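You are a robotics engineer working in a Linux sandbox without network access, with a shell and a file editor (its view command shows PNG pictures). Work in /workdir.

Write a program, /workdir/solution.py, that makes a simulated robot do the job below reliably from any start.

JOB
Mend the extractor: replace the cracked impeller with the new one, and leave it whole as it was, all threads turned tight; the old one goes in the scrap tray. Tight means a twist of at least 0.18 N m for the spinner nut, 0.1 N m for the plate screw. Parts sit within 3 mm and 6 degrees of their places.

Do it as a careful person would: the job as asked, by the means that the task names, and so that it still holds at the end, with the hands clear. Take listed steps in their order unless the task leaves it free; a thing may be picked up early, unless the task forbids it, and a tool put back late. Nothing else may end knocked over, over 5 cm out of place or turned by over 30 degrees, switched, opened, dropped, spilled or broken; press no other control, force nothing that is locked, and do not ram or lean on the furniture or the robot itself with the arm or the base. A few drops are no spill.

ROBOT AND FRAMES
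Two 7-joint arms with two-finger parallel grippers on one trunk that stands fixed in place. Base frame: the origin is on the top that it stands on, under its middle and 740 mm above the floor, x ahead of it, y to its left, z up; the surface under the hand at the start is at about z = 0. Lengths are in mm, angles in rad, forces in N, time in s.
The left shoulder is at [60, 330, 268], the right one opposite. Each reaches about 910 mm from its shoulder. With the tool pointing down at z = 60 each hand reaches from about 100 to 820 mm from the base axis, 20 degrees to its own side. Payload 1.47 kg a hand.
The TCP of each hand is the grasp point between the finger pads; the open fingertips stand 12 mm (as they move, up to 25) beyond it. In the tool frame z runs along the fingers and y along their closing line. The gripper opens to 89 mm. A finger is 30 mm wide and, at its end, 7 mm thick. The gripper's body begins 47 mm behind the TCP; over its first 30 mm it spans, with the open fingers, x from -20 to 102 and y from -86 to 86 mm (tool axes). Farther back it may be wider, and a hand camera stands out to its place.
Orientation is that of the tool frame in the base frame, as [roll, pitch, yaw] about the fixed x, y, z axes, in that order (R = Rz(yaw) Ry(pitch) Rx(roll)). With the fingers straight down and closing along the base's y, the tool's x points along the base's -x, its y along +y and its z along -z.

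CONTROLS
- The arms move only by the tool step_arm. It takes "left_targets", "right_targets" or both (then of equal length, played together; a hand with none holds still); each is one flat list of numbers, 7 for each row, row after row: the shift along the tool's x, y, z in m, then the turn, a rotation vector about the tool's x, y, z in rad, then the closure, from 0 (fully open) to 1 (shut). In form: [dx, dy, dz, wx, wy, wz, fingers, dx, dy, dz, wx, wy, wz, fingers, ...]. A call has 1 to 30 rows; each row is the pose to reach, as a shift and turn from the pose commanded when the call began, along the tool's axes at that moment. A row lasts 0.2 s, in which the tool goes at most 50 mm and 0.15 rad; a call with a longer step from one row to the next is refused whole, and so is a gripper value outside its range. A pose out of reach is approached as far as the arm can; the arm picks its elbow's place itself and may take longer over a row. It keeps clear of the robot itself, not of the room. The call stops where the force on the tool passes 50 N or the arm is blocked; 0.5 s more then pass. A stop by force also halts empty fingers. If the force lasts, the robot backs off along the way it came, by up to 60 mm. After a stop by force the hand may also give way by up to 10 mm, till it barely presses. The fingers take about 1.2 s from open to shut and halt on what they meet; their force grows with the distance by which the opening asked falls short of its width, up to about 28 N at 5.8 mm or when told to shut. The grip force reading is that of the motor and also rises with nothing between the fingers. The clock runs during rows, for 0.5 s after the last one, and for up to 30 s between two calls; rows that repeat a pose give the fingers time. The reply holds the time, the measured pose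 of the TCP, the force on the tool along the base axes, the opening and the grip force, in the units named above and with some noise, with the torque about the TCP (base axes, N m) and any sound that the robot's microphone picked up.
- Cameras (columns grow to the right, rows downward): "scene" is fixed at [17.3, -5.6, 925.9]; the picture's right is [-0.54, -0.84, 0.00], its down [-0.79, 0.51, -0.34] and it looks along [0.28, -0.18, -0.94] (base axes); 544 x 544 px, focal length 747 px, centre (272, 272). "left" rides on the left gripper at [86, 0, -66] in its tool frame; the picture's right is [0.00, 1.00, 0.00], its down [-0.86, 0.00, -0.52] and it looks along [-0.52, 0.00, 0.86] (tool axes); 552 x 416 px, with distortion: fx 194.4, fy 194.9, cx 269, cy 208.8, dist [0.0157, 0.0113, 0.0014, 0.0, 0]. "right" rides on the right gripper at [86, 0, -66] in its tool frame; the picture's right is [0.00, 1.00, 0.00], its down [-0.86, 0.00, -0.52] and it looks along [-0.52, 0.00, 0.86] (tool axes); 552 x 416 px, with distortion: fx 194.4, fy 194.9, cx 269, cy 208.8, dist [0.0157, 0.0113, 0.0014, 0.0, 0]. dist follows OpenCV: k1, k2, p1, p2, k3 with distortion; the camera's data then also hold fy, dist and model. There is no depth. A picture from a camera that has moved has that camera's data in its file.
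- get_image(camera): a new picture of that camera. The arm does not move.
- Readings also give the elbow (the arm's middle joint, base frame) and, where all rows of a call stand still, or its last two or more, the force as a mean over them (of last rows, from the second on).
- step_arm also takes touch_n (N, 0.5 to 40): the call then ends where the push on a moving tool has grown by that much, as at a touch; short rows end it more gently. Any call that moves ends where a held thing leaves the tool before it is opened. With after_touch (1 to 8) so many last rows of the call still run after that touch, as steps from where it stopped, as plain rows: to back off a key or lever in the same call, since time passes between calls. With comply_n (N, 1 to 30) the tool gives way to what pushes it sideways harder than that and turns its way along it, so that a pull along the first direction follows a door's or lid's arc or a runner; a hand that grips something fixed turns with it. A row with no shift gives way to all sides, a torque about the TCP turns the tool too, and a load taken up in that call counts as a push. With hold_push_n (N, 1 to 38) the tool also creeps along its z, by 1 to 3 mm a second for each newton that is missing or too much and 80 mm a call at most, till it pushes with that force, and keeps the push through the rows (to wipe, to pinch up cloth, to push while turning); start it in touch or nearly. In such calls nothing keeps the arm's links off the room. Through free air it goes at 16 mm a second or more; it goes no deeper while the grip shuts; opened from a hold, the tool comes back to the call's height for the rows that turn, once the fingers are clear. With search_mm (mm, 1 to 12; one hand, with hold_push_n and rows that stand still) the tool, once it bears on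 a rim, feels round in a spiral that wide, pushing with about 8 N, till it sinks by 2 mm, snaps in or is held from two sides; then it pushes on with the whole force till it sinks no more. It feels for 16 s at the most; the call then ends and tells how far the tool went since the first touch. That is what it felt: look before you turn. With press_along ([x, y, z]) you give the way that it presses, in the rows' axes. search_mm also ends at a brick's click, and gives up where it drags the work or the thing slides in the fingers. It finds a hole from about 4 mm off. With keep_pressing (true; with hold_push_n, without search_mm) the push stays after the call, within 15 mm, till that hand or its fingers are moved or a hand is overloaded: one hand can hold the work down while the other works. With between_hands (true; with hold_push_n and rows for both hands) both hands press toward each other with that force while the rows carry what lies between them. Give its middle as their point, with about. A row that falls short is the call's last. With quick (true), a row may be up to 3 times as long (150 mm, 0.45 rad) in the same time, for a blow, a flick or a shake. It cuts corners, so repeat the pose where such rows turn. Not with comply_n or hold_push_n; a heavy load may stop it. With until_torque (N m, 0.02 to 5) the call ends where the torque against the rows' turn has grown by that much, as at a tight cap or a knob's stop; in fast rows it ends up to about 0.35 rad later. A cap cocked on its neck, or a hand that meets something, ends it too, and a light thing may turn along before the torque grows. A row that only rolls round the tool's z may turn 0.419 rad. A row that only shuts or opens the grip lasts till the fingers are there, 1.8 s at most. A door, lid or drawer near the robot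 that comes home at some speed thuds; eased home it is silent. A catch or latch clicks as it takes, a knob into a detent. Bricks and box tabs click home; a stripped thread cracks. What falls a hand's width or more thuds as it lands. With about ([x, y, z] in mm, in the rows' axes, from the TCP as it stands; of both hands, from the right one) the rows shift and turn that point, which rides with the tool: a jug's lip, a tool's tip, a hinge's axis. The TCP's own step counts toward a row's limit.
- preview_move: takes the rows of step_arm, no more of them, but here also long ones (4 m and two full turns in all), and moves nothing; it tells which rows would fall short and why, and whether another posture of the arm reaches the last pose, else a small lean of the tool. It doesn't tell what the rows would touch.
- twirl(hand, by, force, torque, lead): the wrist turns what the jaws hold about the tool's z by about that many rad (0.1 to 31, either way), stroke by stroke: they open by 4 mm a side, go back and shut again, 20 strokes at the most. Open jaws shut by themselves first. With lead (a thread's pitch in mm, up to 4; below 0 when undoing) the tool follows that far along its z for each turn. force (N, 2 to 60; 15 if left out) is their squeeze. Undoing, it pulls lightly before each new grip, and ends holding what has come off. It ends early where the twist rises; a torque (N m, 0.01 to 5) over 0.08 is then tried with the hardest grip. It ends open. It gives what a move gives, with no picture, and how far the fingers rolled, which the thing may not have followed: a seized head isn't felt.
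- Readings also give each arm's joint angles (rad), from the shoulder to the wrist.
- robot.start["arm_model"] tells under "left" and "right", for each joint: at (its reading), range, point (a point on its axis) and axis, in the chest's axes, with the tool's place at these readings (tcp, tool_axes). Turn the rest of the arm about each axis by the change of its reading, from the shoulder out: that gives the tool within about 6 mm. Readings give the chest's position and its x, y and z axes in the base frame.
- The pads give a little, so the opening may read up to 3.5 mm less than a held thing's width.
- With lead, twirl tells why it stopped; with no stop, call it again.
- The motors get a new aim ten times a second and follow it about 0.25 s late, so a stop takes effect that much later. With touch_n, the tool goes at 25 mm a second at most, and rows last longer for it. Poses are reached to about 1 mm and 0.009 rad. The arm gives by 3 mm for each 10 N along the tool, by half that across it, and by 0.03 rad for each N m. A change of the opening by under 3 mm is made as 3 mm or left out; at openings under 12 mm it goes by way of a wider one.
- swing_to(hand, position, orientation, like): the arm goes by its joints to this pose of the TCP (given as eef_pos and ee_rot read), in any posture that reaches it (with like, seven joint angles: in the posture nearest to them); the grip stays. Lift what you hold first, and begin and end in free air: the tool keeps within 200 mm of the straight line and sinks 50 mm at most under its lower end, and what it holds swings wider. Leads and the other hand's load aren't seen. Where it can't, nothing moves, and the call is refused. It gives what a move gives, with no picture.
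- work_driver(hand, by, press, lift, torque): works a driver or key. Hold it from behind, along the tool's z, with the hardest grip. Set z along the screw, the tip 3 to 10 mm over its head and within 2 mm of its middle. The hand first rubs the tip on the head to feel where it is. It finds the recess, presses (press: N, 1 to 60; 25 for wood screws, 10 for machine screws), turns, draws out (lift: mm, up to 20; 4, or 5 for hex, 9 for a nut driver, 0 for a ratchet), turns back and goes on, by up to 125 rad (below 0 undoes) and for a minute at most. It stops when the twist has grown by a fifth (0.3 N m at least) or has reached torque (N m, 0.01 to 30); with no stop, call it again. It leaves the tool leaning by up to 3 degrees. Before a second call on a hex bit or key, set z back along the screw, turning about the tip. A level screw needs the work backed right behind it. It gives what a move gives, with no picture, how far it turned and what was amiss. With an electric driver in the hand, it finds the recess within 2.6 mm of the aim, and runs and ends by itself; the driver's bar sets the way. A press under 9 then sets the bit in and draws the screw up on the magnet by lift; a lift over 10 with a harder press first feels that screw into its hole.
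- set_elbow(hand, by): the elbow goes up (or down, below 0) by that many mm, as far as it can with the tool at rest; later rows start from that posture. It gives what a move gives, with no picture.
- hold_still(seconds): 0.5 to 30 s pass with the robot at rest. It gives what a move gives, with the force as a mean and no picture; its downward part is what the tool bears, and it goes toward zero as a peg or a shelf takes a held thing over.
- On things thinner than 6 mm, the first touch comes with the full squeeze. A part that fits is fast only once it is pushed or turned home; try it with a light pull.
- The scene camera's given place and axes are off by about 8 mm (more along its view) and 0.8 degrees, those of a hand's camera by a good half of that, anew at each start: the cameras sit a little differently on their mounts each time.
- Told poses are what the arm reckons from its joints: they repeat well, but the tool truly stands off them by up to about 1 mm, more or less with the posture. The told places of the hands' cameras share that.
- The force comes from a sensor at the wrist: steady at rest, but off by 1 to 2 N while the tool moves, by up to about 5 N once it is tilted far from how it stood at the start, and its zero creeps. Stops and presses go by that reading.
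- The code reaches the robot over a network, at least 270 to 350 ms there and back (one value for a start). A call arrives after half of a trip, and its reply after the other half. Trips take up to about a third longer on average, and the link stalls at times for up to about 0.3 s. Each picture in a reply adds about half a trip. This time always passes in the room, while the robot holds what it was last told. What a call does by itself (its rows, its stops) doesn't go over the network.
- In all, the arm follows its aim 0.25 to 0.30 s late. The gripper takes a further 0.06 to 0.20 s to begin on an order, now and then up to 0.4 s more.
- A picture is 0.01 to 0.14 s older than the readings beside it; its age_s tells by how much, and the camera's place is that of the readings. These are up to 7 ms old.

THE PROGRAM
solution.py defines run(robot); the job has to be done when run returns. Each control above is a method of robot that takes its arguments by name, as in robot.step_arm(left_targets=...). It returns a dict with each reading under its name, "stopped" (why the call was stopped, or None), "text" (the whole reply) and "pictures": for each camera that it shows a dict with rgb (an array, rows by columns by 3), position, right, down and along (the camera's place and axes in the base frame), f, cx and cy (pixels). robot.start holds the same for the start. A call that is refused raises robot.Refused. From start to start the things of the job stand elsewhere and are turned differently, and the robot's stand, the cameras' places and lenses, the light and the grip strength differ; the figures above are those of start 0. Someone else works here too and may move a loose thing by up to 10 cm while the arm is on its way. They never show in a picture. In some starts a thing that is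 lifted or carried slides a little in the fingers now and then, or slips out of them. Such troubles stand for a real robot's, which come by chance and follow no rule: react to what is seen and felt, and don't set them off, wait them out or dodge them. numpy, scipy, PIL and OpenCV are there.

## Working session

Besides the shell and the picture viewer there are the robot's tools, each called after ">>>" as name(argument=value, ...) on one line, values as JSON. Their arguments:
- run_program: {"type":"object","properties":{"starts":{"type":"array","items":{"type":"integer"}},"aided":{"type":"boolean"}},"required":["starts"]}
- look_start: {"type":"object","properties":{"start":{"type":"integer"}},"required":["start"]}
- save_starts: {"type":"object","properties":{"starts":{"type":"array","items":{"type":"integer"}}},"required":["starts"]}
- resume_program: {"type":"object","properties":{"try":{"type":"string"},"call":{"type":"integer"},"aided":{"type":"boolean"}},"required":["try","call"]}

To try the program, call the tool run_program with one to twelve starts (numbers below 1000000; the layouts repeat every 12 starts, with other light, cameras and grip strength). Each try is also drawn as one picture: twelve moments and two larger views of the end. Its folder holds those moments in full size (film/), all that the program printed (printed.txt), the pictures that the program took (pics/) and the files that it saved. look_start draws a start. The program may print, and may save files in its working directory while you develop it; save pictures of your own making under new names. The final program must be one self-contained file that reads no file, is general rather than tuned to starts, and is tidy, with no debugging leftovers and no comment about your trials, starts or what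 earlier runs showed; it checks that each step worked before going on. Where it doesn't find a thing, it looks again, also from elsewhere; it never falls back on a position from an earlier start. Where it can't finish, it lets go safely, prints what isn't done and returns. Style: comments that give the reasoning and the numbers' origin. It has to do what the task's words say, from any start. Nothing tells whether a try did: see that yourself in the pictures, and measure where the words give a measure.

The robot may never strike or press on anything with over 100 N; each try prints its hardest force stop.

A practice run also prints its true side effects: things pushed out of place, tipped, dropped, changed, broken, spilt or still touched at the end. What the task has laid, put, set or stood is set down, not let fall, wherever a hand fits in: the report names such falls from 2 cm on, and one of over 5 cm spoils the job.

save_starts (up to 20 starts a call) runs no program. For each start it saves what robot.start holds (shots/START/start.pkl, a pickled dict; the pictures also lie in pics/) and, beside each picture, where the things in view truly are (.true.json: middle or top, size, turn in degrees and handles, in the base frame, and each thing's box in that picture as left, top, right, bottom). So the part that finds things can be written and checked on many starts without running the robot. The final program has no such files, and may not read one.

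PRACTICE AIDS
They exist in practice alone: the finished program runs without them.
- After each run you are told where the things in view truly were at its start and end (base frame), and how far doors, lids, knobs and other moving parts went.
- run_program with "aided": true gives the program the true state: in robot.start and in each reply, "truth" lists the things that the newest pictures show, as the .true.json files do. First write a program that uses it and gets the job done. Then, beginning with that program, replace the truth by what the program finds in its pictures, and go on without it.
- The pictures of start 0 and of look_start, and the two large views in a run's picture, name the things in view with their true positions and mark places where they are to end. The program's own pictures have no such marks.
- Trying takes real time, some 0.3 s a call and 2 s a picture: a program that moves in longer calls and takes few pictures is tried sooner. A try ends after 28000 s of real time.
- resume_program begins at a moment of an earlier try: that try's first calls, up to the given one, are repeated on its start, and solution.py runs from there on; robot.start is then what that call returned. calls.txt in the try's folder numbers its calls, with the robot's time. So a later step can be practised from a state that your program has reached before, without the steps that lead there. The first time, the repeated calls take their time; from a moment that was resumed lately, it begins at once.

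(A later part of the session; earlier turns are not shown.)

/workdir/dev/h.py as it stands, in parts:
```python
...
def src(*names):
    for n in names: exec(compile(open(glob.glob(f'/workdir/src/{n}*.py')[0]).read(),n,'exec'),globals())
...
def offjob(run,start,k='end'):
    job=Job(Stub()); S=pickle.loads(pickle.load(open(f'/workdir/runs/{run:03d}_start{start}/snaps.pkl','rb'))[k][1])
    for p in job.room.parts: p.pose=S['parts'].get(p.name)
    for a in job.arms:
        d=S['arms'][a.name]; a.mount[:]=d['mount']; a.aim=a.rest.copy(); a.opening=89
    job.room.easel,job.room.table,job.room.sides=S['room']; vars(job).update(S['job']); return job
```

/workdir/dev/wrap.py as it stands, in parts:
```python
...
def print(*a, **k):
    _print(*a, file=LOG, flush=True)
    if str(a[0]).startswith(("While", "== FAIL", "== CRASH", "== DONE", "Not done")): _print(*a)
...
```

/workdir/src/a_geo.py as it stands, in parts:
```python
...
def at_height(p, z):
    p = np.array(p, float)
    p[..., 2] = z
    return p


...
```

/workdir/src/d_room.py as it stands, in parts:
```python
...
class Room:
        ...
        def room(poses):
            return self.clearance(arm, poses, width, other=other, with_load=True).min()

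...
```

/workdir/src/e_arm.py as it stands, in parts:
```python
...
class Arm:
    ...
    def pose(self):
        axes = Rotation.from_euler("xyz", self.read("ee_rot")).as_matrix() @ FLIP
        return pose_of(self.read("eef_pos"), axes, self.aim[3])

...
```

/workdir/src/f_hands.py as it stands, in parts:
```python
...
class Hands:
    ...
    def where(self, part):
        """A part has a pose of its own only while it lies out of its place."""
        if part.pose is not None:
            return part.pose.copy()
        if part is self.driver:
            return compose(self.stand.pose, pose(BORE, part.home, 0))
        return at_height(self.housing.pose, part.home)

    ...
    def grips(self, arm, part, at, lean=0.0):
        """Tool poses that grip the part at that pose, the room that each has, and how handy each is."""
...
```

```bash
cd /workdir && cat > dev/e34.py <<'E'
import h; from h import *; src(*'abcdefg'); globals().update(vars(h))
for s in (49,52,53,54,56,50):
    job=offjob(35,s,6); print(s,'fan',job.housing.pose,'tray',job.tray.pose,[(p.name,p.pose[:2].round()) for p in job.room.parts if p.pose is not None])
    for arm in job.arms:
        for nm,at in (('old',job.where(job.old)),('tray',at_height(job.tray.pose,4))):
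            t,r,m=job.grips(arm,job.old,at); print('  ',arm.name,nm,r.round())
E
cd dev && python e34.py; cd ..; for s in 48 52 54 55 57 58 59; do echo == $s; cat runs/035_start$s/printed.txt | tail -20; done
```

```text
49 fan [ 188.91 -130.54    0.      5.75    0.      0.  ] tray [ 321.48 -401.55    0.      1.96    0.      0.  ] [('housing', array([ 189., -131.])), ('grille', array([ 520., -541.])), ('plate', array([339., 280.])), ('nut', array([ 339., -200.])), ('new impeller', array([183., 125.])), ('tray', array([ 321., -402.])), ('stand', array([ 111., -498.]))]
   left old [59. 64. 64. 64. 64. 57. 18. 53. 46. 63. 43. 28. 33. 55. 62. 58.]
   left tray [-70. -70. -70. -70. -70. -70. -70. -70. -70. -70. -70. -70. -70. -70. -70. -70.]
   right old [2. 2. 2. 2. 2. 2. 2. 2. 2. 2. 2. 2. 2. 2. 2. 2.]
   right tray [33. 33. 29. 33. 33. 33. 33. 33. 33. 33. 33. 33. 33. 33. 33. 33.]
52 fan [ 259.48 -151.97    0.      0.77    0.      0.  ] tray [126.95 173.94   0.     1.65   0.     0.  ] [('housing', array([ 259., -152.])), ('grille', array([ 261., -499.])), ('plate', array([241., 581.])), ('nut', array([319.,  80.])), ('new impeller', array([  12., -164.])), ('tray', array([127., 174.])), ('stand', array([299., 388.]))]
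   left old [60. 60. 57. 17. 54. 60. 60. 60. 60. 60. 60. 60. 60. 60. 60. 60.]
   left tray [-65. -65. -65. -65. -65. -65. -65. -65. -65. -65. -65. -65. -65. -65. -65. -65.]
   right old [30. 30. 30. 30. 30. 30. 30. 30. 20. 30. 30. 30. 30. 30. 30. 30.]
   right tray [-10. -22. -24. -11. -10. -10. -10. -10. -10. -10. -10. -10. -10. -10. -10. -10.]
53 fan [213.1  -48.99   0.     4.37   0.     0.  ] tray [ 239.87 -304.21    0.      1.59    0.      0.  ] [('housing', array([213., -49.])), ('grille', array([299., 220.])), ('plate', array([ 360., -520.])), ('nut', array([ 501., -480.])), ('new impeller', array([122., 130.])), ('tray', array([ 240., -304.])), ('stand', array([ 169., -466.]))]
   left old [ 89.  87.  92. 101. 108. 100.  98.  96.  89.  50.  21.  61.  49.  44.  62.  93.]
   left tray [-17. -17. -17. -17. -17. -17. -17. -17. -17. -17. -17. -17. -17. -17. -17. -17.]
   right old [31. 70. 70. 70. 70. 70. 70. 70. 70. 70. 70. 66. 49. 44. 62. 40.]
   right tray [-53. -53. -53. -53. -53. -53. -53. -53. -53. -53. -53. -53. -53. -53. -53. -53.]
54 fan [173.83 -45.66   0.     5.65   0.     0.  ] tray [ 269.21 -269.63    0.      1.69    0.      0.  ] [('housing', array([174., -46.])), ('grille', array([ 340., -500.])), ('plate', array([ 500., -620.])), ('nut', array([200., 120.])), ('new impeller', array([210., 233.])), ('tray', array([ 269., -270.])), ('stand', array([ 168., -448.]))]
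   left old [67. 71. 71. 65. 55. 50. 30. 41. 21.  7.  9. 38. 55. 50. 50. 56.]
   left tray [-32. -32. -32. -32. -32. -32. -32. -32. -32. -32. -32. -32. -32. -32. -32. -32.]
   right old [61. 61. 61. 61. 55. 50. 50. 45. 21.  7.  9. 38. 41. 30. 50. 56.]
   right tray [-17. -17. -17. -17. -17. -17. -17. -17. -17. -17. -17. -17. -17. -17. -17. -17.]
56 fan [ 192.15 -134.77    0.      5.51    0.      0.  ] tray [ 232.77 -437.3     0.      1.37    0.      0.  ] [('housing', array([ 192., -135.])), ('grille', array([ 420., -541.])), ('plate', array([440., 179.])), ('nut', array([340., 300.])), ('new impeller', array([288.,  80.])), ('tray', array([ 233., -437.])), ('stand', array([  23., -540.]))]
   left old [57. 61. 64. 64. 64. 64. 43. 28. 53. 55. 56. 34. 28. 41. 64. 59.]
   left tray [-79. -79. -79. -79. -79. -79. -79. -79. -79. -79. -79. -79. -79. -79. -79. -79.]
   right old [1. 1. 1. 1. 1. 1. 1. 1. 1. 1. 1. 1. 1. 1. 1. 1.]
   right tray [-31. -31. -31. -31. -31. -31. -31. -31. -31. -31. -31. -31. -31. -31. -31. -31.]
50 fan [175.41 -97.13   0.     4.95   0.     0.  ] tray [ 312.74 -308.75    0.      1.26    0.      0.  ] [('housing', array([175., -97.])), ('grille', array([339., 380.])), ('plate', array([ 500., -380.])), ('nut', array([260., 160.])), ('new impeller', array([159.,  89.])), ('tray', array([ 313., -309.])), ('stand', array([  88., -455.]))]
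   left old [71. 74. 73. 77. 78. 67. 62. 58. 18. 41. 19. 27. 57. 46. 41. 56.]
   left tray [-22. -22. -22. -22. -22. -22. -22. -22. -22. -22. -22. -22. -22. -22. -22. -22.]
   right old [23. 23. 23. 23. 23. 23. 23. 23. 23. 23. 19. 23. 23. 23. 23. 23.]
   right tray [17. 17. 17. 17. 17. 16. 17. 17. 17. 17. 17. 17. 17. 17. 17. 17.]
== 48
While undoing the plate screws: a plate screw doesn't come out.
While undoing the plate screws: the driver sticks in its stand.
While taking off the plate: left hand: stopped in row 6 (left hand): the held thing left the tool; the commanded pose is now the measured one.
While freeing the hands: the left hand has no way back to its rest.
== FAILED taking off the plate
== 52
While putting the cracked impeller in the tray: no hand can reach the old impeller.
While putting the cracked impeller in the tray: no hand can reach the old impeller.
While putting the cracked impeller in the tray: no hand can reach the old impeller.
== FAILED putting the cracked impeller in the tray
== 54
While putting the cracked impeller in the tray: no hand can reach the old impeller.
While putting the cracked impeller in the tray: no hand can reach the old impeller.
While putting the cracked impeller in the tray: no hand can reach the old impeller.
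== FAILED putting the cracked impeller in the tray
== 55
While undoing the plate screws: a plate screw doesn't come out.
While taking off the plate: there is no free spot for the plate.
While freeing the hands: there is no free spot for the plate.
== FAILED taking off the plate
== 57
While taking off the plate: the plate doesn't come free.
While taking off the plate: the plate doesn't come free.
While taking off the plate: the plate doesn't come free.
== FAILED taking off the plate
== 58
While undoing the plate screws: no hand can reach the driver.
While undoing the plate screws: no hand can reach the driver.
While undoing the plate screws: no hand can reach the driver.
== FAILED undoing the plate screws
== 59
While taking off the plate: there is no free spot for the plate.
While freeing the hands: there is no free spot for the plate.
== FAILED taking off the plate
```

```bash
cd /workdir && for s in 52 55 59; do echo == $s; grep -n "STEP\|fit.*\(grille\|housing\) x1\|slide_fan\|heard\|While" runs/035_start$s/log.txt | cut -c1-190 | sed -n '8,60p'; done
```

```text
== 52
68:== STEP 1 making room to work at call 46 cpu 10
69:== STEP 2 taking off the grille at call 46 cpu 11
73:    fit[14] grille x1 (254.4 -61.3 57.7 y51.3 l0.0,0.0) share 0.95 moved 1.6 err [-0.63 -0.31] dyaw 0.3 true z [58.0, 89.0] tilt 0
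74:    fit[14] grille x1 (263.2 -68.4 57.7 y51.3 l0.0,0.0) share 0.72 moved 0.6 err [ 8.19 -7.38] dyaw 0.3 true z [58.0, 89.0] tilt 0
83:  #61 t112 r take_off_grille n2  (254.4 -60.5 110.0 y51.3 l-0.1,0.1) F[ 0.   0.2 -0.7] Mz-0.01 w42.0  heard: pop
89:    fit[15] grille x1 (260.2 -500.1 77.8 y-40.4 l0.3,0.0) share 0.78 moved 0.4 err [-0.71 -0.09] dyaw -0.4 true z [77.0, 110.0] tilt 0
90:    fit[15] grille x1 (251.6 -492.7 78.0 y-40.5 l0.4,-0.1) share 0.73 moved 5.4 err [-9.26  7.26] dyaw -0.5 true z [77.0, 110.0] tilt 0
91:    fit[15] grille x1 (260.2 -500.1 77.8 y-40.4 l0.3,0.1) share 0.78 moved 6.1 err [-0.7  -0.09] dyaw -0.4 true z [77.0, 110.0] tilt 0
96:== STEP 3 undoing the plate screws at call 73 cpu 11
113:    fit[17] housing x1 (257.5 -60.3 0.0 y51.7 l0.0,0.0) share 0.89 moved 3.3 err [2.11 1.12] dyaw -0.3 true z [0.0, 62.0] tilt 0
114:    fit[17] housing x1 (257.5 -60.3 0.0 y51.7 l0.0,0.0) share 0.89 moved 1.2 err [2.11 1.12] dyaw -0.3 true z [0.0, 62.0] tilt 0
177:    fit[20] housing x1 (256.3 -62.4 0.0 y51.5 l0.0,0.0) share 1.00 moved 2.4 err [ 1.04 -0.71] dyaw 0.5 true z [0.0, 62.0] tilt 0
178:    fit[20] housing x1 (256.3 -62.4 0.0 y51.5 l0.0,0.0) share 1.00 moved 1.3 err [ 1.04 -0.71] dyaw 0.5 true z [0.0, 62.0] tilt 0
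231:    fit[23] housing x1 (256.1 -62.5 0.0 y51.5 l0.0,0.0) share 1.00 moved 0.2 err [-0.3  -0.99] dyaw -0.5 true z [0.0, 62.0] tilt 0
232:    fit[23] housing x1 (256.1 -62.5 0.0 y51.5 l0.0,0.0) share 1.00 moved 0.2 err [-0.3  -0.99] dyaw -0.5 true z [0.0, 62.0] tilt 0
259:    fit[26] housing x1 (256.1 -62.7 0.0 y51.5 l0.0,0.0) share 1.00 moved 0.2 err [-0.3  -0.19] dyaw -0.5 true z [0.0, 62.0] tilt 0
260:    fit[26] housing x1 (256.1 -62.7 0.0 y51.5 l0.0,0.0) share 1.00 moved 0.2 err [-0.3  -0.19] dyaw -0.5 true z [0.0, 62.0] tilt 0
286:    fit[29] housing x1 (256.4 -62.6 0.0 y51.5 l0.0,0.0) share 1.00 moved 0.3 err [-0.04 -0.11] dyaw -0.5 true z [0.0, 62.0] tilt 0
287:    fit[29] housing x1 (256.4 -62.6 0.0 y51.5 l0.0,0.0) share 1.00 moved 0.3 err [-0.04 -0.11] dyaw -0.5 true z [0.0, 62.0] tilt 0
332:== STEP 4 taking off the plate at call 269 cpu 14
336:    fit[35] housing x1 (256.4 -62.6 0.0 y51.5 l0.0,0.0) share 0.00 moved 0.0 err [-3.42 90.23] dyaw 7.5 true z [0.0, 62.0] tilt 0
337:    fit[35] housing x1 (260.6 -154.2 0.0 y44.2 l0.0,0.0) share 0.85 moved 1.7 err [ 0.84 -1.35] dyaw 0.2 true z [0.0, 62.0] tilt 0
341:    fit[36] housing x1 (260.6 -151.8 0.0 y44.4 l0.0,0.0) share 0.55 moved 2.4 err [0.86 1.02] dyaw 0.4 true z [0.0, 62.0] tilt 0
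342:    fit[36] housing x1 (260.6 -151.8 0.0 y44.4 l0.0,0.0) share 0.55 moved 2.4 err [0.86 1.02] dyaw 0.4 true z [0.0, 62.0] tilt 0
365:== STEP 5 taking off the spinner nut at call 294 cpu 15
370:    fit[39] housing x1 (259.5 -152.0 0.0 y44.1 l0.0,0.0) share 0.63 moved 1.2 err [-1.3   0.84] dyaw 0.1 true z [0.0, 62.0] tilt 0
371:    fit[39] housing x1 (259.5 -152.0 0.0 y44.1 l0.0,0.0) share 0.63 moved 1.2 err [-1.3   0.84] dyaw 0.1 true z [0.0, 62.0] tilt 0
439:== STEP 6 putting the cracked impeller in the tray at call 364 cpu 16
440:While putting the cracked impeller in the tray: no hand can reach the old impeller.
445:While putting the cracked impeller in the tray: no hand can reach the old impeller.
448:While putting the cracked impeller in the tray: no hand can reach the old impeller.
== 55
64:== STEP 1 making room to work at call 34 cpu 10
68:    fit[10] grille x1 (68.7 160.4 57.7 y264.2 l0.0,0.0) share 0.89 moved 0.8 err [1.65 0.39] dyaw 0.2 true z [58.0, 89.0] tilt 0
69:    fit[10] grille x1 (68.7 160.4 57.7 y264.2 l0.0,0.0) share 0.89 moved 0.8 err [1.65 0.39] dyaw 0.2 true z [58.0, 89.0] tilt 0
74:  #44 t95 l slide_fan n9  (107.6 141.0 104.6 y-96.0 l-1.7,-17.2) F[-3.1  0.3  0.4] Mz0.00 w42.1  
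78:    fit[11] grille x1 (109.2 140.4 57.7 y264.2 l0.0,0.0) share 0.88 moved 1.7 err [1.18 0.37] dyaw 0.2 true z [58.0, 89.0] tilt 0
79:    fit[11] grille x1 (109.2 140.4 57.7 y264.2 l0.0,0.0) share 0.88 moved 1.1 err [1.18 0.37] dyaw 0.2 true z [58.0, 89.0] tilt 0
80:== STEP 2 taking off the grille at call 47 cpu 11
84:    fit[12] grille x1 (107.3 140.8 57.7 y264.0 l0.0,0.0) share 0.90 moved 2.0 err [-0.73  0.8 ] dyaw -0.0 true z [58.0, 89.0] tilt 0
85:    fit[12] grille x1 (107.3 140.8 57.7 y264.0 l0.0,0.0) share 0.90 moved 0.7 err [-0.73  0.8 ] dyaw -0.0 true z [58.0, 89.0] tilt 0
94:  #62 t130 r take_off_grille n2  (107.6 141.5 107.8 y-96.3 l-0.0,-0.1) F[ 0.1 -0.4 -0.6] Mz0.00 w42.1  heard: pop
100:    fit[13] grille x1 (339.6 -320.5 78.0 y2.1 l2.5,0.2) share 0.73 moved 0.8 err [-0.67 -0.44] dyaw 0.1 true z [76.0, 108.0] tilt 0
101:    fit[13] grille x1 (329.0 -320.6 76.9 y2.0 l0.5,0.0) share 0.84 moved 5.4 err [-11.83  -0.62] dyaw -0.0 true z [76.0, 108.0] tilt 0
102:    fit[13] grille x1 (340.5 -320.3 76.9 y2.0 l0.3,0.0) share 0.83 moved 5.9 err [-0.38 -0.31] dyaw 0.0 true z [76.0, 108.0] tilt 0
107:== STEP 3 undoing the plate screws at call 75 cpu 12
121:    fit[15] housing x1 (109.4 139.9 0.0 y264.2 l0.0,0.0) share 0.98 moved 2.3 err [1.31 0.08] dyaw 0.2 true z [0.0, 62.0] tilt 0
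122:    fit[15] housing x1 (109.4 139.9 0.0 y264.2 l0.0,0.0) share 0.98 moved 1.6 err [1.31 0.08] dyaw 0.2 true z [0.0, 62.0] tilt 0
155:    fit[18] housing x1 (114.9 131.7 0.0 y268.4 l0.0,0.0) share 0.88 moved 9.8 err [ 0.84 -0.94] dyaw 0.4 true z [0.0, 62.0] tilt 0
156:    fit[18] housing x1 (114.9 131.7 0.0 y268.4 l0.0,0.0) share 0.88 moved 0.8 err [ 0.84 -0.94] dyaw 0.4 true z [0.0, 62.0] tilt 0
160:    fit[19] housing x1 (114.8 131.3 0.0 y268.8 l0.0,0.0) share 0.84 moved 0.4 err [ 0.8  -1.31] dyaw 0.8 true z [0.0, 62.0] tilt 0
161:    fit[19] housing x1 (114.8 131.3 0.0 y268.8 l0.0,0.0) share 0.84 moved 0.4 err [ 0.8  -1.31] dyaw 0.8 true z [0.0, 62.0] tilt 0
203:    fit[22] housing x1 (116.2 137.1 0.0 y270.1 l0.0,0.0) share 0.88 moved 6.0 err [ 1.25 -0.91] dyaw 0.1 true z [0.0, 62.0] tilt 0
204:    fit[22] housing x1 (116.2 137.1 0.0 y270.1 l0.0,0.0) share 0.88 moved 2.2 err [ 1.25 -0.9 ] dyaw 0.1 true z [0.0, 62.0] tilt 0
237:    fit[25] housing x1 (117.6 143.5 0.0 y272.7 l0.0,0.0) share 0.89 moved 6.6 err [ 0.55 -1.88] dyaw 0.7 true z [0.0, 62.0] tilt 0
238:    fit[25] housing x1 (117.6 143.6 0.0 y272.7 l0.0,0.0) share 0.87 moved 1.7 err [ 0.56 -1.84] dyaw 0.7 true z [0.0, 62.0] tilt 0
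270:While undoing the plate screws: a plate screw doesn't come out.
309:    fit[32] housing x1 (111.8 139.2 0.0 y268.2 l0.0,0.0) share 1.00 moved 7.2 err [-0.22 -0.08] dyaw -0.8 true z [0.0, 62.0] tilt 0
310:    fit[32] housing x1 (111.8 139.2 0.0 y268.2 l0.0,0.0) share 1.00 moved 1.0 err [-0.22 -0.09] dyaw -0.8 true z [0.0, 62.0] tilt 0
361:    fit[35] housing x1 (112.1 139.4 0.0 y268.8 l0.0,0.0) share 0.81 moved 0.3 err [0.07 0.09] dyaw -0.2 true z [0.0, 62.0] tilt 0
362:    fit[35] housing x1 (112.1 139.4 0.0 y268.8 l0.0,0.0) share 0.81 moved 0.3 err [0.07 0.09] dyaw -0.2 true z [0.0, 62.0] tilt 0
630:    fit[38] housing x1 (112.1 138.9 0.0 y268.8 l0.0,0.0) share 0.78 moved 0.5 err [ 0.13 -0.43] dyaw -0.2 true z [0.0, 62.0] tilt 0
631:    fit[38] housing x1 (112.1 138.9 0.0 y268.8 l0.0,0.0) share 0.78 moved 0.5 err [ 0.12 -0.43] dyaw -0.2 true z [0.0, 62.0] tilt 0
673:    fit[41] housing x1 (112.1 138.9 0.0 y268.8 l0.0,0.0) share 0.00 moved 0.0 err [-23.61  -5.87] dyaw -34.2 true z [0.0, 62.0] tilt 0
674:    fit[41] housing x1 (135.1 145.2 0.0 y303.6 l0.0,0.0) share 0.91 moved 1.2 err [-0.66  0.48] dyaw 0.6 true z [0.0, 62.0] tilt 0
678:    fit[42] housing x1 (135.0 145.3 0.0 y303.5 l0.0,0.0) share 0.94 moved 0.1 err [-0.76  0.57] dyaw 0.5 true z [0.0, 62.0] tilt 0
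679:    fit[42] housing x1 (135.0 145.3 0.0 y303.5 l0.0,0.0) share 0.94 moved 0.1 err [-0.76  0.57] dyaw 0.5 true z [0.0, 62.0] tilt 0
763:== STEP 4 taking off the plate at call 499 cpu 19
768:    fit[48] housing x1 (135.2 144.3 0.0 y302.5 l0.0,0.0) share 0.96 moved 1.0 err [ 0.48 -0.43] dyaw -0.5 true z [0.0, 62.0] tilt 0
769:    fit[48] housing x1 (135.2 144.3 0.0 y302.5 l0.0,0.0) share 0.96 moved 1.0 err [ 0.48 -0.43] dyaw -0.5 true z [0.0, 62.0] tilt 0
777:While taking off the plate: there is no free spot for the plate.
783:While freeing the hands: there is no free spot for the plate.
== 59
68:== STEP 1 making room to work at call 46 cpu 10
69:== STEP 2 taking off the grille at call 46 cpu 10
72:    fit[14] grille x1 (213.7 -184.4 57.7 y273.2 l0.0,0.0) share 0.94 moved 0.0 err [-0.26  1.65] dyaw 0.2 true z [58.0, 89.0] tilt 0
73:    fit[14] grille x1 (213.7 -184.4 57.7 y273.2 l0.0,0.0) share 0.94 moved 0.0 err [-0.26  1.65] dyaw 0.2 true z [58.0, 89.0] tilt 0
82:  #59 t105 l take_off_grille n2  (213.7 -183.6 108.8 y-86.8 l0.2,-0.2) F[ 0.3  0.3 -1.2] Mz0.00 w42.0  heard: pop
88:    fit[15] grille x1 (340.9 221.1 77.8 y-21.5 l0.3,0.1) share 0.82 moved 1.6 err [0.01 1.15] dyaw -0.5 true z [78.0, 110.0] tilt 0
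89:    fit[15] grille x1 (330.4 225.4 77.8 y-21.7 l0.4,0.1) share 0.75 moved 5.4 err [-10.52   5.38] dyaw -0.7 true z [78.0, 110.0] tilt 0
90:    fit[15] grille x1 (341.0 221.1 77.8 y-21.5 l0.2,0.1) share 0.82 moved 6.0 err [0.02 1.14] dyaw -0.5 true z [78.0, 110.0] tilt 0
95:== STEP 3 undoing the plate screws at call 71 cpu 11
110:    fit[17] housing x1 (213.7 -183.7 0.0 y273.0 l0.0,0.0) share 1.00 moved 0.6 err [-0.28  0.17] dyaw 0.0 true z [0.0, 62.0] tilt 0
111:    fit[17] housing x1 (213.7 -183.7 0.0 y273.0 l0.0,0.0) share 1.00 moved 0.6 err [-0.28  0.17] dyaw 0.0 true z [0.0, 62.0] tilt 0
143:    fit[20] housing x1 (214.0 -183.7 0.0 y273.1 l0.0,0.0) share 1.00 moved 0.3 err [-0.02  0.15] dyaw 0.1 true z [0.0, 62.0] tilt 0
144:    fit[20] housing x1 (214.0 -183.7 0.0 y273.1 l0.0,0.0) share 1.00 moved 0.3 err [-0.02  0.15] dyaw 0.1 true z [0.0, 62.0] tilt 0
175:    fit[23] housing x1 (214.0 -183.8 0.0 y273.1 l0.0,0.0) share 1.00 moved 0.1 err [-0.01  0.09] dyaw 0.1 true z [0.0, 62.0] tilt 0
176:    fit[23] housing x1 (214.0 -183.8 0.0 y273.1 l0.0,0.0) share 1.00 moved 0.1 err [-0.01  0.09] dyaw 0.1 true z [0.0, 62.0] tilt 0
207:    fit[26] housing x1 (214.5 -184.2 0.0 y273.3 l0.0,0.0) share 0.82 moved 0.6 err [-0.57 -0.32] dyaw 0.3 true z [0.0, 62.0] tilt 0
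208:    fit[26] housing x1 (214.5 -184.2 0.0 y273.3 l0.0,0.0) share 0.82 moved 0.6 err [-0.57 -0.32] dyaw 0.3 true z [0.0, 62.0] tilt 0
255:    fit[29] housing x1 (214.4 -184.2 0.0 y273.3 l0.0,0.0) share 0.80 moved 0.1 err [-0.66 -0.34] dyaw 0.3 true z [0.0, 62.0] tilt 0
256:    fit[29] housing x1 (214.4 -184.2 0.0 y273.3 l0.0,0.0) share 0.80 moved 0.1 err [-0.66 -0.34] dyaw 0.3 true z [0.0, 62.0] tilt 0
287:    fit[32] housing x1 (214.6 -184.0 0.0 y273.2 l0.0,0.0) share 0.82 moved 0.3 err [-0.46 -0.06] dyaw 0.2 true z [0.0, 62.0] tilt 0
288:    fit[32] housing x1 (214.6 -184.0 0.0 y273.2 l0.0,0.0) share 0.82 moved 0.3 err [-0.46 -0.06] dyaw 0.2 true z [0.0, 62.0] tilt 0
333:== STEP 4 taking off the plate at call 268 cpu 15
338:    fit[38] housing x1 (214.6 -184.0 0.0 y273.2 l0.0,0.0) share 0.00 moved 0.0 err [ 64.8  -50.64] dyaw -7.8 true z [0.0, 62.0] tilt 0
339:    fit[38] housing x1 (150.3 -132.3 0.0 y281.2 l0.0,0.0) share 0.59 moved 2.4 err [0.54 0.97] dyaw 0.2 true z [0.0, 62.0] tilt 0
343:    fit[39] housing x1 (148.8 -133.0 0.0 y281.4 l0.0,0.0) share 0.55 moved 1.6 err [-0.94  0.34] dyaw 0.4 true z [0.0, 62.0] tilt 0
344:    fit[39] housing x1 (148.8 -133.0 0.0 y281.4 l0.0,0.0) share 0.55 moved 1.6 err [-0.94  0.34] dyaw 0.4 true z [0.0, 62.0] tilt 0
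351:While taking off the plate: there is no free spot for the plate.
357:While freeing the hands: there is no free spot for the plate.
```

```bash
cd /workdir && sed -n '107,275p' runs/035_start55/log.txt | cut -c1-200
```

```text
== STEP 3 undoing the plate screws at call 75 cpu 12
  #77 t161 r travel n9  (300.8 -329.8 389.9 y25.8 l0.2,-0.1) F[ 0.2 -0.3  0. ] Mz0.00 w62.4  
  #79 t165 l travel n15  (53.5 -104.5 254.8 y37.0 l13.9,10.8) F[-0.1  0.   0. ] Mz0.01 w55.0  
    search stand (55.4 -148.1 0.0 y127.2 l0.0,0.0) 0.55
    fit[14] stand x1 (53.1 -147.9 0.0 y-53.1 l0.0,0.0) share 0.88 moved 0.8 err [-0.9  -0.89] dyaw -1.1 true z [0.0, 85.0] tilt 0
    fit[14] stand x1 (53.1 -147.9 0.0 y-53.1 l0.0,0.0) share 0.88 moved 2.3 err [-0.9  -0.89] dyaw -1.1 true z [0.0, 85.0] tilt 0
  #81 t168 l align n3  (55.3 -104.7 254.2 y36.9 l13.6,10.5) F[ 0.  -0.1 -0.4] Mz0.01 w55.0  
  #82 t171 l fetch n14 t5 (54.8 -104.9 188.5 y36.9 l13.6,10.5) F[-0.1 -0.1  0. ] Mz0.01 w55.0  
  #83 t173 l grip n1  (54.8 -104.8 188.6 y36.9 l13.5,10.3) F[-0.1  0.1  0. ] Mz0.01 w30.0  
  #84 t176 l lift n10 t7 (54.8 -104.8 212.2 y36.9 l13.5,10.4) F[ 0.   0.  -1.1] Mz0.00 w30.0  
  #85 t178 l lift n6  (55.4 -104.0 276.0 y36.9 l13.4,10.5) F[ 0.1  0.  -0.8] Mz0.01 w30.0  
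  #87 t184 l travel n25  (101.8 79.6 253.5 y-125.9 l-9.9,-14.2) F[-0.4 -0.2 -0.8] Mz-0.01 w30.0  
      screws [([114.0, 200.0, 51.0], [42.0, 60.0], 0), ([102.0, 79.0, 51.0], [42.0, 60.0], 0)]
    search housing (109.8 138.3 0.0 y82.5 l0.0,0.0) 0.32
    fit[15] housing x1 (109.4 139.9 0.0 y264.2 l0.0,0.0) share 0.98 moved 2.3 err [1.31 0.08] dyaw 0.2 true z [0.0, 62.0] tilt 0
    fit[15] housing x1 (109.4 139.9 0.0 y264.2 l0.0,0.0) share 0.98 moved 1.6 err [1.31 0.08] dyaw 0.2 true z [0.0, 62.0] tilt 0
      screws [([114.0, 200.0, 51.0], [42.0, 60.0], 0), ([102.0, 79.0, 51.0], [42.0, 60.0], 0)]
    fit[16] driver x1 (102.6 80.8 74.6 y-125.8 l0.3,-0.3) share 1.00 moved 3.6 err [ 5.21 -0.74] dyaw 6.2 true z [77.0, 282.0] tilt 87
    fit[16] driver x1 (102.1 80.1 78.6 y-125.8 l-0.4,-1.3) share 0.84 moved 5.7 err [ 3.4  -3.13] dyaw 6.2 true z [77.0, 282.0] tilt 87
    fit[16] driver x1 (101.5 79.4 73.4 y-125.8 l1.1,0.8) share 1.00 moved 5.8 err [ 5.48 -0.25] dyaw 6.2 true z [77.0, 282.0] tilt 87
  #90 t187 l gauge_driver n1  (120.1 77.3 248.2 y-125.7 l-10.1,-13.8) F[-0.2  0.2 -1.3] Mz-0.03 w30.0  
  #91 t189 l lower n6 t3 (119.4 76.8 232.6 y-125.8 l-10.2,-13.8) F[-0.3  0.1  0.2] Mz-0.01 w30.0 row 6 (left hand): the force on the tool changed by as much as w 
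  #92 t191 l gauge_driver n4 h5 (119.4 76.4 232.6 y-125.8 l-10.2,-14.0) F[-0.4  0.6  4.6] Mz0.00 w30.0  
      screws [([114.0, 200.0, 51.0], [42.0, 60.0], 0), ([102.0, 79.0, 51.0], [42.0, 60.0], 0)]
  #94 t193 l gauge_driver n3  (119.4 76.8 245.8 y-125.7 l-10.1,-13.7) F[-0.5 -0.1 -0.9] Mz-0.03 w30.0  
    fit[17] driver x1 (121.2 76.3 56.0 y-125.8 l-0.5,-0.6) share 0.86 moved 0.6 err [ 4.38 -2.81] dyaw 8.2 true z [56.0, 261.0] tilt 87
    fit[17] screw x1 (103.1 79.3 57.2 y0.0 l0.0,0.0) share 1.00 moved 0.4 err [1.13 0.29] dyaw 0.0 true z [42.0, 60.0] tilt 0
  #95 t194 l align n4  (103.0 80.9 244.6 y-126.2 l-9.8,-13.4) F[-0.4 -0.3 -0.8] Mz-0.01 w30.0  
  #96 t196 l lower n4 t3 (103.0 80.7 234.5 y-126.2 l-9.7,-13.6) F[-0.7  0.7  0.6] Mz-0.02 w30.0 row 4 (left hand): the force on the tool changed by as much as w 
  #97 t198 l turn_screw n2 h7 (102.8 80.2 234.6 y-126.2 l-9.8,-13.8) F[-0.7  1.8  6.8] Mz-0.02 w30.0  
    refused row 1 steps farther than a row can; nothing moved
  #97 t198 l turn_screw n9 h7 (102.8 80.2 234.6 y-126.2 l-9.8,-13.8) F[-0.7  1.8  6.8] Mz-0.02 w30.0  
  #98 t204 l turn_screw n24 h7 (103.6 77.5 233.8 y54.1 l10.2,13.0) F[-1.9  2.2  5.3] Mz0.00 w30.0  
  #99 t205 l turn_screw n4  (103.9 77.1 238.6 y54.0 l9.7,13.7) F[-0.2 -0.1 -1. ] Mz0.00 w30.0  
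    refused row 1 steps farther than a row can; nothing moved
  #99 t205 l turn_screw n9  (103.9 77.1 238.6 y54.0 l9.7,13.7) F[-0.2 -0.1 -1. ] Mz0.00 w30.0  
  #100 t211 l turn_screw n24  (103.1 81.3 238.6 y-125.7 l-9.7,-13.6) F[-0.3 -0.3 -1.3] Mz-0.01 w30.0  
  #101 t213 l lower n3 t3 (103.3 80.7 236.4 y-125.6 l-9.7,-13.6) F[-0.3  0.   0. ] Mz-0.02 w30.0 row 3 (left hand): the force on the tool changed by as much as w 
  #102 t214 l turn_screw n2 h7 (103.0 79.9 236.5 y-125.7 l-9.7,-13.8) F[-0.6  1.1  8.8] Mz-0.01 w30.0  
  #103 t219 l wiggle n18 h4 (102.2 80.5 232.7 y-125.9 l-9.5,-13.9) F[-1.1  1.6  5.5] Mz-0.01 w30.0  
    refused row 1 steps farther than a row can; nothing moved
  #103 t219 l turn_screw n9 h7 (102.2 80.5 232.7 y-125.9 l-9.5,-13.9) F[-1.1  1.6  5.5] Mz-0.01 w30.0  
  #104 t225 l turn_screw n24 h7 (102.7 77.1 232.3 y54.1 l10.3,13.0) F[-2.   0.5  5.1] Mz0.02 w30.0  
  #105 t227 l turn_screw n5  (103.1 77.0 239.1 y54.0 l9.9,13.5) F[-0.2 -0.1 -0.9] Mz0.01 w30.0  
  #106 t229 l turn_screw n8  (103.8 77.6 253.9 y54.1 l9.9,13.5) F[-0.2  0.1 -1.2] Mz0.02 w30.0  
  #109 t239 l travel n39  (105.7 79.8 254.4 y-215.4 l-13.3,9.4) F[-0.3 -0.3 -1.3] Mz0.02 w30.0  
      screws [([116.0, 194.0, 51.0], [42.0, 60.0], 0), ([112.0, 72.0, 51.0], [42.0, 60.0], 0)]
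    search housing (114.4 132.4 0.0 y89.4 l0.0,0.0) 0.41
    fit[18] housing x1 (114.9 131.7 0.0 y268.4 l0.0,0.0) share 0.88 moved 9.8 err [ 0.84 -0.94] dyaw 0.4 true z [0.0, 62.0] tilt 0
    fit[18] housing x1 (114.9 131.7 0.0 y268.4 l0.0,0.0) share 0.88 moved 0.8 err [ 0.84 -0.94] dyaw 0.4 true z [0.0, 62.0] tilt 0
  #112 t242 l travel n3  (115.1 70.5 254.2 y-213.5 l-13.9,9.3) F[-0.3  0.2 -1.2] Mz0.01 w30.0  
      screws [([116.0, 194.0, 51.0], [42.0, 60.0], 0), ([112.0, 72.0, 51.0], [42.0, 60.0], 0)]
    search housing (114.9 131.7 0.0 y89.4 l0.0,0.0) 0.37
    fit[19] housing x1 (114.8 131.3 0.0 y268.8 l0.0,0.0) share 0.84 moved 0.4 err [ 0.8  -1.31] dyaw 0.8 true z [0.0, 62.0] tilt 0
    fit[19] housing x1 (114.8 131.3 0.0 y268.8 l0.0,0.0) share 0.84 moved 0.4 err [ 0.8  -1.31] dyaw 0.8 true z [0.0, 62.0] tilt 0
      screws [([116.0, 194.0, 51.0], [42.0, 60.0], 0), ([112.0, 72.0, 51.0], [42.0, 60.0], 0)]
    fit[20] driver x1 (116.9 68.6 74.4 y-213.5 l0.1,0.1) share 0.84 moved 4.8 err [ 0.08 -4.21] dyaw 20.5 true z [77.0, 283.0] tilt 87
    fit[20] driver x1 (116.5 69.3 79.0 y-213.5 l-1.1,1.0) share 0.74 moved 3.4 err [-2.49 -1.93] dyaw 20.5 true z [77.0, 283.0] tilt 87
    fit[20] driver x1 (115.5 69.5 73.2 y-213.5 l1.2,-0.6) share 0.85 moved 8.0 err [ 0.54 -4.58] dyaw 20.5 true z [77.0, 283.0] tilt 87
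  #115 t244 l gauge_driver n1  (127.9 72.6 251.2 y-213.5 l-14.9,9.8) F[-0.5  0.  -1.3] Mz0.03 w30.0  
  #116 t247 l lower n7 t3 (127.8 71.7 232.4 y-213.6 l-14.8,9.8) F[0.  0.4 0. ] Mz0.01 w30.0 row 7 (left hand): the force on the tool changed by as much as w 
  #117 t248 l gauge_driver n4 h5 (127.7 72.1 232.4 y-213.5 l-14.9,9.8) F[-0.9  0.8  5. ] Mz0.02 w30.0  
      screws [([116.0, 194.0, 51.0], [42.0, 60.0], 0), ([112.0, 72.0, 51.0], [42.0, 60.0], 0)]
  #119 t250 l gauge_driver n3  (127.3 72.6 245.1 y-213.5 l-15.1,9.9) F[-0.2 -0.1 -1.3] Mz0.01 w30.0  
    fit[21] driver x1 (133.3 68.3 56.0 y-213.4 l-2.3,1.4) share 0.83 moved 2.3 err [-1.82 -3.25] dyaw 35.6 true z [55.0, 262.0] tilt 86
    fit[21] screw x1 (113.4 71.3 56.9 y0.0 l0.0,0.0) share 1.00 moved 1.2 err [ 1.41 -0.75] dyaw 0.0 true z [42.0, 60.0] tilt 0
  #120 t252 l align n3  (115.2 70.6 244.2 y-213.5 l-12.6,8.3) F[-0.4 -0.2 -1.3] Mz0.03 w30.0  
  #121 t254 l lower n4 t3 (115.1 70.2 233.7 y-213.5 l-12.6,8.3) F[-0.1  0.1  0.1] Mz0.00 w30.0 row 4 (left hand): the force on the tool changed by as much as w 
  #122 t255 l turn_screw n2 h7 (114.6 69.9 233.6 y-213.5 l-12.8,8.2) F[0.4 1.3 6.9] Mz0.00 w30.0  
    refused row 1 steps farther than a row can; nothing moved
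  #122 t255 l turn_screw n13 h7 (114.6 69.9 233.6 y-213.5 l-12.8,8.2) F[0.4 1.3 6.9] Mz0.00 w30.0  
  #124 t264 l turn_screw n35 h7 (112.8 69.4 234.2 y56.3 l8.8,12.0) F[-1.5  1.9  5.2] Mz0.02 w30.0  
  #125 t266 l turn_screw n4  (112.7 69.3 239.2 y56.2 l8.3,12.6) F[-0.1 -0.1 -1.3] Mz0.02 w30.0  
    refused row 1 steps farther than a row can; nothing moved
  #125 t266 l turn_screw n13  (112.7 69.3 239.2 y56.2 l8.3,12.6) F[-0.1 -0.1 -1.3] Mz0.02 w30.0  
  #127 t275 l turn_screw n35  (114.9 71.0 239.7 y-213.4 l-12.8,8.4) F[-0.1 -0.5 -1.3] Mz0.02 w30.0  
  #128 t277 l lower n3 t3 (115.0 70.9 237.5 y-213.3 l-12.8,8.3) F[-0.1 -0.2 -0.1] Mz0.03 w30.0 row 3 (left hand): the force on the tool changed by as much as w 
  #129 t278 l turn_screw n2 h7 (114.8 70.3 237.4 y-213.3 l-12.9,8.1) F[-0.4  1.6  6.5] Mz0.04 w30.0  
  #130 t282 l wiggle n18 h4 (115.4 71.6 234.3 y-214.0 l-13.8,7.9) F[2.6 2.1 5.7] Mz0.03 w30.0  
    refused row 1 steps farther than a row can; nothing moved
  #130 t282 l turn_screw n13 h7 (115.4 71.6 234.3 y-214.0 l-13.8,7.9) F[2.6 2.1 5.7] Mz0.03 w30.0  
  #132 t292 l turn_screw n35 h7 (114.3 68.6 234.6 y56.1 l8.0,12.9) F[ 1.8 -1.   7.5] Mz-0.02 w29.6  
  #133 t294 l turn_screw n5  (112.8 70.3 238.9 y56.3 l8.7,12.4) F[ 0.  -0.4 -1.3] Mz0.01 w29.6  
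    refused row 1 steps farther than a row can; nothing moved
  #133 t294 l turn_screw n13  (112.8 70.3 238.9 y56.3 l8.7,12.4) F[ 0.  -0.4 -1.3] Mz0.01 w29.6  
  #135 t303 l turn_screw n35  (115.1 70.7 238.9 y-213.6 l-12.8,8.4) F[-0.3 -0.1 -1.3] Mz0.01 w29.6  
  #136 t304 l lower n3 t3 (115.3 70.9 232.2 y-213.5 l-12.8,8.4) F[-0.1  0.1  1.2] Mz0.02 w29.6  
  #137 t306 l turn_screw n2 h7 (115.1 70.5 232.1 y-213.6 l-12.8,8.2) F[0.1 0.4 5.8] Mz0.03 w29.6  
    refused row 1 steps farther than a row can; nothing moved
  #137 t306 l turn_screw n13 h7 (115.1 70.5 232.1 y-213.6 l-12.8,8.2) F[0.1 0.4 5.8] Mz0.03 w29.6  
  #139 t315 l turn_screw n35 h7 (113.8 68.4 232.1 y56.1 l7.9,13.8) F[ 0.7 -2.4  5.9] Mz0.00 w29.6  
  #140 t317 l turn_screw n6  (112.4 69.5 237.4 y56.3 l8.5,12.9) F[-0.4 -0.6 -0.9] Mz0.02 w29.6  
  #141 t320 l turn_screw n8  (112.8 69.7 252.8 y56.4 l8.4,12.3) F[-0.2 -0.5 -1.2] Mz0.01 w29.6  
  #144 t330 l travel n39  (115.1 69.8 253.1 y-213.3 l-12.5,8.3) F[-0.1 -0.3 -1.4] Mz0.03 w29.2  
      screws [([116.0, 199.0, 51.0], [42.0, 60.0], 0), ([115.0, 77.0, 53.0], [44.0, 62.0], 0)]
    search housing (114.8 138.8 0.0 y0.0 l0.0,0.0) 0.41
    fit[22] housing x1 (116.2 137.1 0.0 y270.1 l0.0,0.0) share 0.88 moved 6.0 err [ 1.25 -0.91] dyaw 0.1 true z [0.0, 62.0] tilt 0
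    fit[22] housing x1 (116.2 137.1 0.0 y270.1 l0.0,0.0) share 0.88 moved 2.2 err [ 1.25 -0.9 ] dyaw 0.1 true z [0.0, 62.0] tilt 0
      screws [([116.0, 199.0, 51.0], [42.0, 60.0], 0), ([115.0, 77.0, 53.0], [44.0, 62.0], 0)]
    fit[23] driver x1 (114.2 70.2 74.5 y-213.1 l0.5,-0.4) share 1.00 moved 2.4 err [ 0.2  -4.51] dyaw -9.1 true z [77.0, 283.0] tilt 87
    fit[23] driver x1 (114.4 70.2 77.2 y-213.1 l-0.4,0.2) share 0.89 moved 4.6 err [-1.29 -3.4 ] dyaw -9.1 true z [77.0, 283.0] tilt 87
    fit[23] driver x1 (112.8 71.0 73.3 y-213.1 l1.6,-1.0) share 1.00 moved 5.5 err [ 0.61 -4.85] dyaw -9.1 true z [77.0, 283.0] tilt 87
  #147 t332 l gauge_driver n1  (133.7 76.3 248.1 y-213.8 l-12.8,8.8) F[-0.2 -0.2 -1.4] Mz0.02 w29.2  
  #148 t334 l lower n6 t3 (133.6 76.9 232.0 y-213.7 l-12.9,8.7) F[ 0.  -0.3  0.5] Mz0.02 w29.2 row 6 (left hand): the force on the tool changed by as much as w 
  #149 t336 l gauge_driver n4 h5 (133.2 76.2 231.8 y-213.8 l-13.0,8.6) F[-0.1  0.8  5. ] Mz0.02 w29.2  
      screws [([116.0, 199.0, 51.0], [42.0, 60.0], 0), ([115.0, 77.0, 53.0], [44.0, 62.0], 0)]
  #151 t338 l gauge_driver n3  (134.1 76.9 245.0 y-213.8 l-12.8,8.8) F[-0.2 -0.3 -1.3] Mz0.03 w29.2  
    fit[24] driver x1 (133.7 76.8 56.0 y-213.6 l-0.6,0.3) share 0.83 moved 0.8 err [-1.45 -3.76] dyaw -2.6 true z [56.0, 261.0] tilt 86
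    fit[24] screw x1 (116.0 76.1 58.0 y0.0 l0.0,0.0) share 0.75 moved 0.4 err [ 1.03 -0.87] dyaw 0.0 true z [44.0, 62.0] tilt 0
  #152 t340 l align n4  (116.9 74.6 244.0 y-213.8 l-12.5,8.3) F[ 0.  -0.2 -1.1] Mz0.02 w29.2  
  #153 t341 l lower n4 t3 (117.5 74.7 236.1 y-213.8 l-12.6,8.2) F[-0.2  0.  -0.3] Mz0.03 w29.2 row 4 (left hand): the force on the tool changed by as much as w 
  #154 t343 l turn_screw n2 h7 (117.1 73.8 235.6 y-213.9 l-12.6,7.9) F[-0.2  2.2  8.7] Mz0.01 w29.2  
  #155 t347 l wiggle n18 h4 (119.0 76.0 234.6 y-213.9 l-13.7,7.5) F[3.5 2.4 5.9] Mz0.01 w29.2  
    refused row 1 steps farther than a row can; nothing moved
  #155 t347 l turn_screw n13 h7 (119.0 76.0 234.6 y-213.9 l-13.7,7.5) F[3.5 2.4 5.9] Mz0.01 w29.2  
  #157 t357 l turn_screw n35 h7 (115.8 75.4 234.7 y56.3 l7.7,12.5) F[ 1.  -0.4  6.3] Mz0.00 w29.2  
  #158 t358 l turn_screw n4  (115.0 74.6 239.9 y56.5 l8.3,12.4) F[-0.4 -0.5 -1.5] Mz0.02 w29.2  
    refused row 1 steps farther than a row can; nothing moved
  #158 t358 l turn_screw n13  (115.0 74.6 239.9 y56.5 l8.3,12.4) F[-0.4 -0.5 -1.5] Mz0.02 w29.2  
  #160 t368 l turn_screw n35  (118.0 75.0 240.2 y-213.6 l-12.4,8.1) F[-0.2 -0.4 -1.3] Mz0.03 w29.2  
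  #161 t369 l lower n3 t3 (118.0 74.7 231.4 y-213.6 l-12.4,8.1) F[-0.3 -0.2 -0.4] Mz0.02 w29.2  
  #162 t370 l turn_screw n2 h7 (117.5 74.4 231.3 y-213.7 l-12.6,8.0) F[0.3 1.4 8.2] Mz0.00 w29.2  
    refused row 1 steps farther than a row can; nothing moved
  #162 t370 l turn_screw n13 h7 (117.5 74.4 231.3 y-213.7 l-12.6,8.0) F[0.3 1.4 8.2] Mz0.00 w29.2  
  #164 t380 l turn_screw n35 h7 (115.8 72.7 231.2 y56.0 l7.6,13.6) F[ 0.4 -3.5  7.6] Mz0.00 w29.2  
  #165 t382 l turn_screw n6  (115.2 75.3 238.0 y56.3 l8.1,12.2) F[-0.4 -0.5 -1.4] Mz0.02 w29.2  
  #166 t384 l turn_screw n7  (114.9 74.9 252.3 y56.3 l8.1,12.2) F[-0.3 -0.4 -1.2] Mz0.01 w29.2  
  #169 t393 l travel n36  (118.0 74.5 252.2 y-212.6 l-12.4,8.0) F[-0.7 -0.8 -1.5] Mz0.04 w29.2  
      screws [([114.0, 206.0, 51.0], [42.0, 60.0], 0), ([119.0, 84.0, 54.0], [45.0, 63.0], 0)]
    search housing (116.2 144.6 0.0 y3.4 l0.0,0.0) 0.32
    fit[25] housing x1 (117.6 143.5 0.0 y272.7 l0.0,0.0) share 0.89 moved 6.6 err [ 0.55 -1.88] dyaw 0.7 true z [0.0, 62.0] tilt 0
    fit[25] housing x1 (117.6 143.6 0.0 y272.7 l0.0,0.0) share 0.87 moved 1.7 err [ 0.56 -1.84] dyaw 0.7 true z [0.0, 62.0] tilt 0
      screws [([114.0, 206.0, 51.0], [42.0, 60.0], 0), ([119.0, 84.0, 54.0], [45.0, 63.0], 0)]
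    fit[26] driver x1 (115.5 75.9 74.6 y-212.3 l0.9,-0.6) share 1.00 moved 2.0 err [ 0.05 -5.18] dyaw -20.3 true z [76.0, 283.0] tilt 87
    fit[26] driver x1 (117.0 74.9 75.9 y-212.3 l-0.2,0.1) share 0.95 moved 5.2 err [-0.37 -4.89] dyaw -20.3 true z [76.0, 283.0] tilt 87
    fit[26] driver x1 (114.0 76.8 73.5 y-212.3 l1.9,-1.2) share 1.00 moved 3.7 err [ 0.49 -5.47] dyaw -20.3 true z [76.0, 283.0] tilt 87
  #172 t396 l gauge_driver n1  (137.8 83.6 246.2 y-213.0 l-13.3,8.7) F[-0.6 -0.4 -1.6] Mz0.05 w29.2  
  #173 t398 l lower n6 t3 (138.4 83.4 231.4 y-213.1 l-13.3,8.6) F[-0.6 -0.5 -0.2] Mz0.04 w29.2 row 6 (left hand): the force on the tool changed by as much as w 
  #174 t400 l gauge_driver n4 h5 (137.7 83.4 231.4 y-213.2 l-13.6,8.6) F[-0.1  0.   4.4] Mz0.05 w29.2  
      screws [([114.0, 206.0, 51.0], [42.0, 60.0], 0), ([119.0, 84.0, 54.0], [45.0, 63.0], 0)]
  #176 t402 l gauge_driver n3  (138.3 84.0 244.4 y-213.1 l-13.3,8.6) F[-0.3 -0.5 -1.8] Mz0.03 w29.2  
    fit[27] driver x1 (138.8 84.3 56.0 y-212.7 l-0.9,0.2) share 0.83 moved 1.0 err [-0.71 -3.32] dyaw -0.7 true z [56.0, 261.0] tilt 86
    fit[27] screw x1 (120.1 83.1 58.7 y0.0 l0.0,0.0) share 1.00 moved 0.8 err [ 1.15 -0.86] dyaw 0.0 true z [45.0, 63.0] tilt 0
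  #177 t404 l align n4  (121.5 81.8 242.7 y-213.1 l-12.6,8.5) F[-0.4 -0.4 -1.6] Mz0.03 w29.2  
  #178 t405 l align n3  (121.7 81.8 244.3 y-213.1 l-12.6,8.5) F[-0.4 -0.5 -1.6] Mz0.03 w29.2  
  #179 t406 l align n3  (122.2 82.6 244.7 y-212.6 l-12.7,8.5) F[-0.5 -0.5 -1.7] Mz0.04 w29.2  
  #180 t408 l lower n4 t3 (122.5 82.3 234.9 y-212.7 l-12.7,8.4) F[-0.4  0.  -0.1] Mz0.03 w29.2 row 4 (left hand): the force on the tool changed by as much as w 
  #181 t410 l turn_screw n2 h7 (122.3 81.5 235.0 y-212.6 l-12.8,8.2) F[-0.4  1.   6.7] Mz0.04 w29.2  
    refused row 1 steps farther than a row can; nothing moved
  #181 t410 l turn_screw n13 h7 (122.3 81.5 235.0 y-212.6 l-12.8,8.2) F[-0.4  1.   6.7] Mz0.04 w29.2  
  #183 t419 l turn_screw n35 h7 (118.7 81.4 235.6 y57.1 l8.7,12.1) F[-1.7  1.4  6.3] Mz0.01 w29.2  
  #184 t421 l turn_screw n4  (118.5 81.4 241.0 y57.1 l8.3,12.7) F[-0.6 -0.1 -1.5] Mz0.04 w29.2  
    refused row 1 steps farther than a row can; nothing moved
  #184 t421 l turn_screw n13  (118.5 81.4 241.0 y57.1 l8.3,12.7) F[-0.6 -0.1 -1.5] Mz0.04 w29.2  
  #186 t430 l turn_screw n35  (121.6 81.9 241.0 y-212.9 l-12.8,8.4) F[-0.6 -0.5 -1.4] Mz0.05 w29.2  
  #187 t431 l lower n3 t3 (121.7 81.3 238.8 y-212.8 l-12.7,8.2) F[-0.2 -0.2  0. ] Mz0.03 w29.2 row 3 (left hand): the force on the tool changed by as much as w 
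  #188 t433 l turn_screw n2 h7 (121.5 80.8 238.8 y-212.9 l-12.8,8.2) F[-0.3  1.1  6.8] Mz0.05 w29.2  
  #189 t437 l wiggle n18 h4 (121.8 80.8 231.3 y-213.0 l-13.2,8.3) F[1.4 0.7 4.8] Mz0.04 w29.2  
    refused row 1 steps farther than a row can; nothing moved
  #189 t437 l turn_screw n13 h7 (121.8 80.8 231.3 y-213.0 l-13.2,8.3) F[1.4 0.7 4.8] Mz0.04 w29.2  
  #191 t446 l turn_screw n35 h7 (119.3 81.4 231.3 y56.9 l8.0,12.9) F[ 0.  -0.3  4.8] Mz0.01 w29.2  
  #192 t448 l turn_screw n6  (118.7 81.3 239.5 y57.1 l8.2,12.8) F[-0.2 -0.3 -1.5] Mz0.01 w29.2  
  #193 t451 l turn_screw n7  (118.9 81.7 251.5 y57.1 l8.2,12.8) F[-0.3 -0.5 -1.5] Mz0.02 w29.2  
While undoing the plate screws: a plate screw doesn't come out.
  #194 t452 l free_hands n1  (118.7 81.6 250.2 y57.1 l8.2,12.8) F[-0.4 -0.4 -1.5] Mz0.02 w29.2  
  #195 t453 r free_hands n1  (300.9 -329.8 389.8 y25.8 l0.2,-0.1) F[ 0.4 -0.6  0.1] Mz0.00 w62.4  
  #196 t456 l free_hands n9  (119.2 81.8 275.7 y57.1 l8.2,12.8) F[-0.3 -0.6 -1.6] Mz0.01 w29.2  
  #198 t460 l travel n15  (53.3 -106.1 274.8 y36.6 l12.3,9.1) F[-0.3 -0.5 -1.5] Mz0.01 w29.2  
    search stand (56.2 -144.8 0.0 y127.2 l0.0,0.0) 0.46
```

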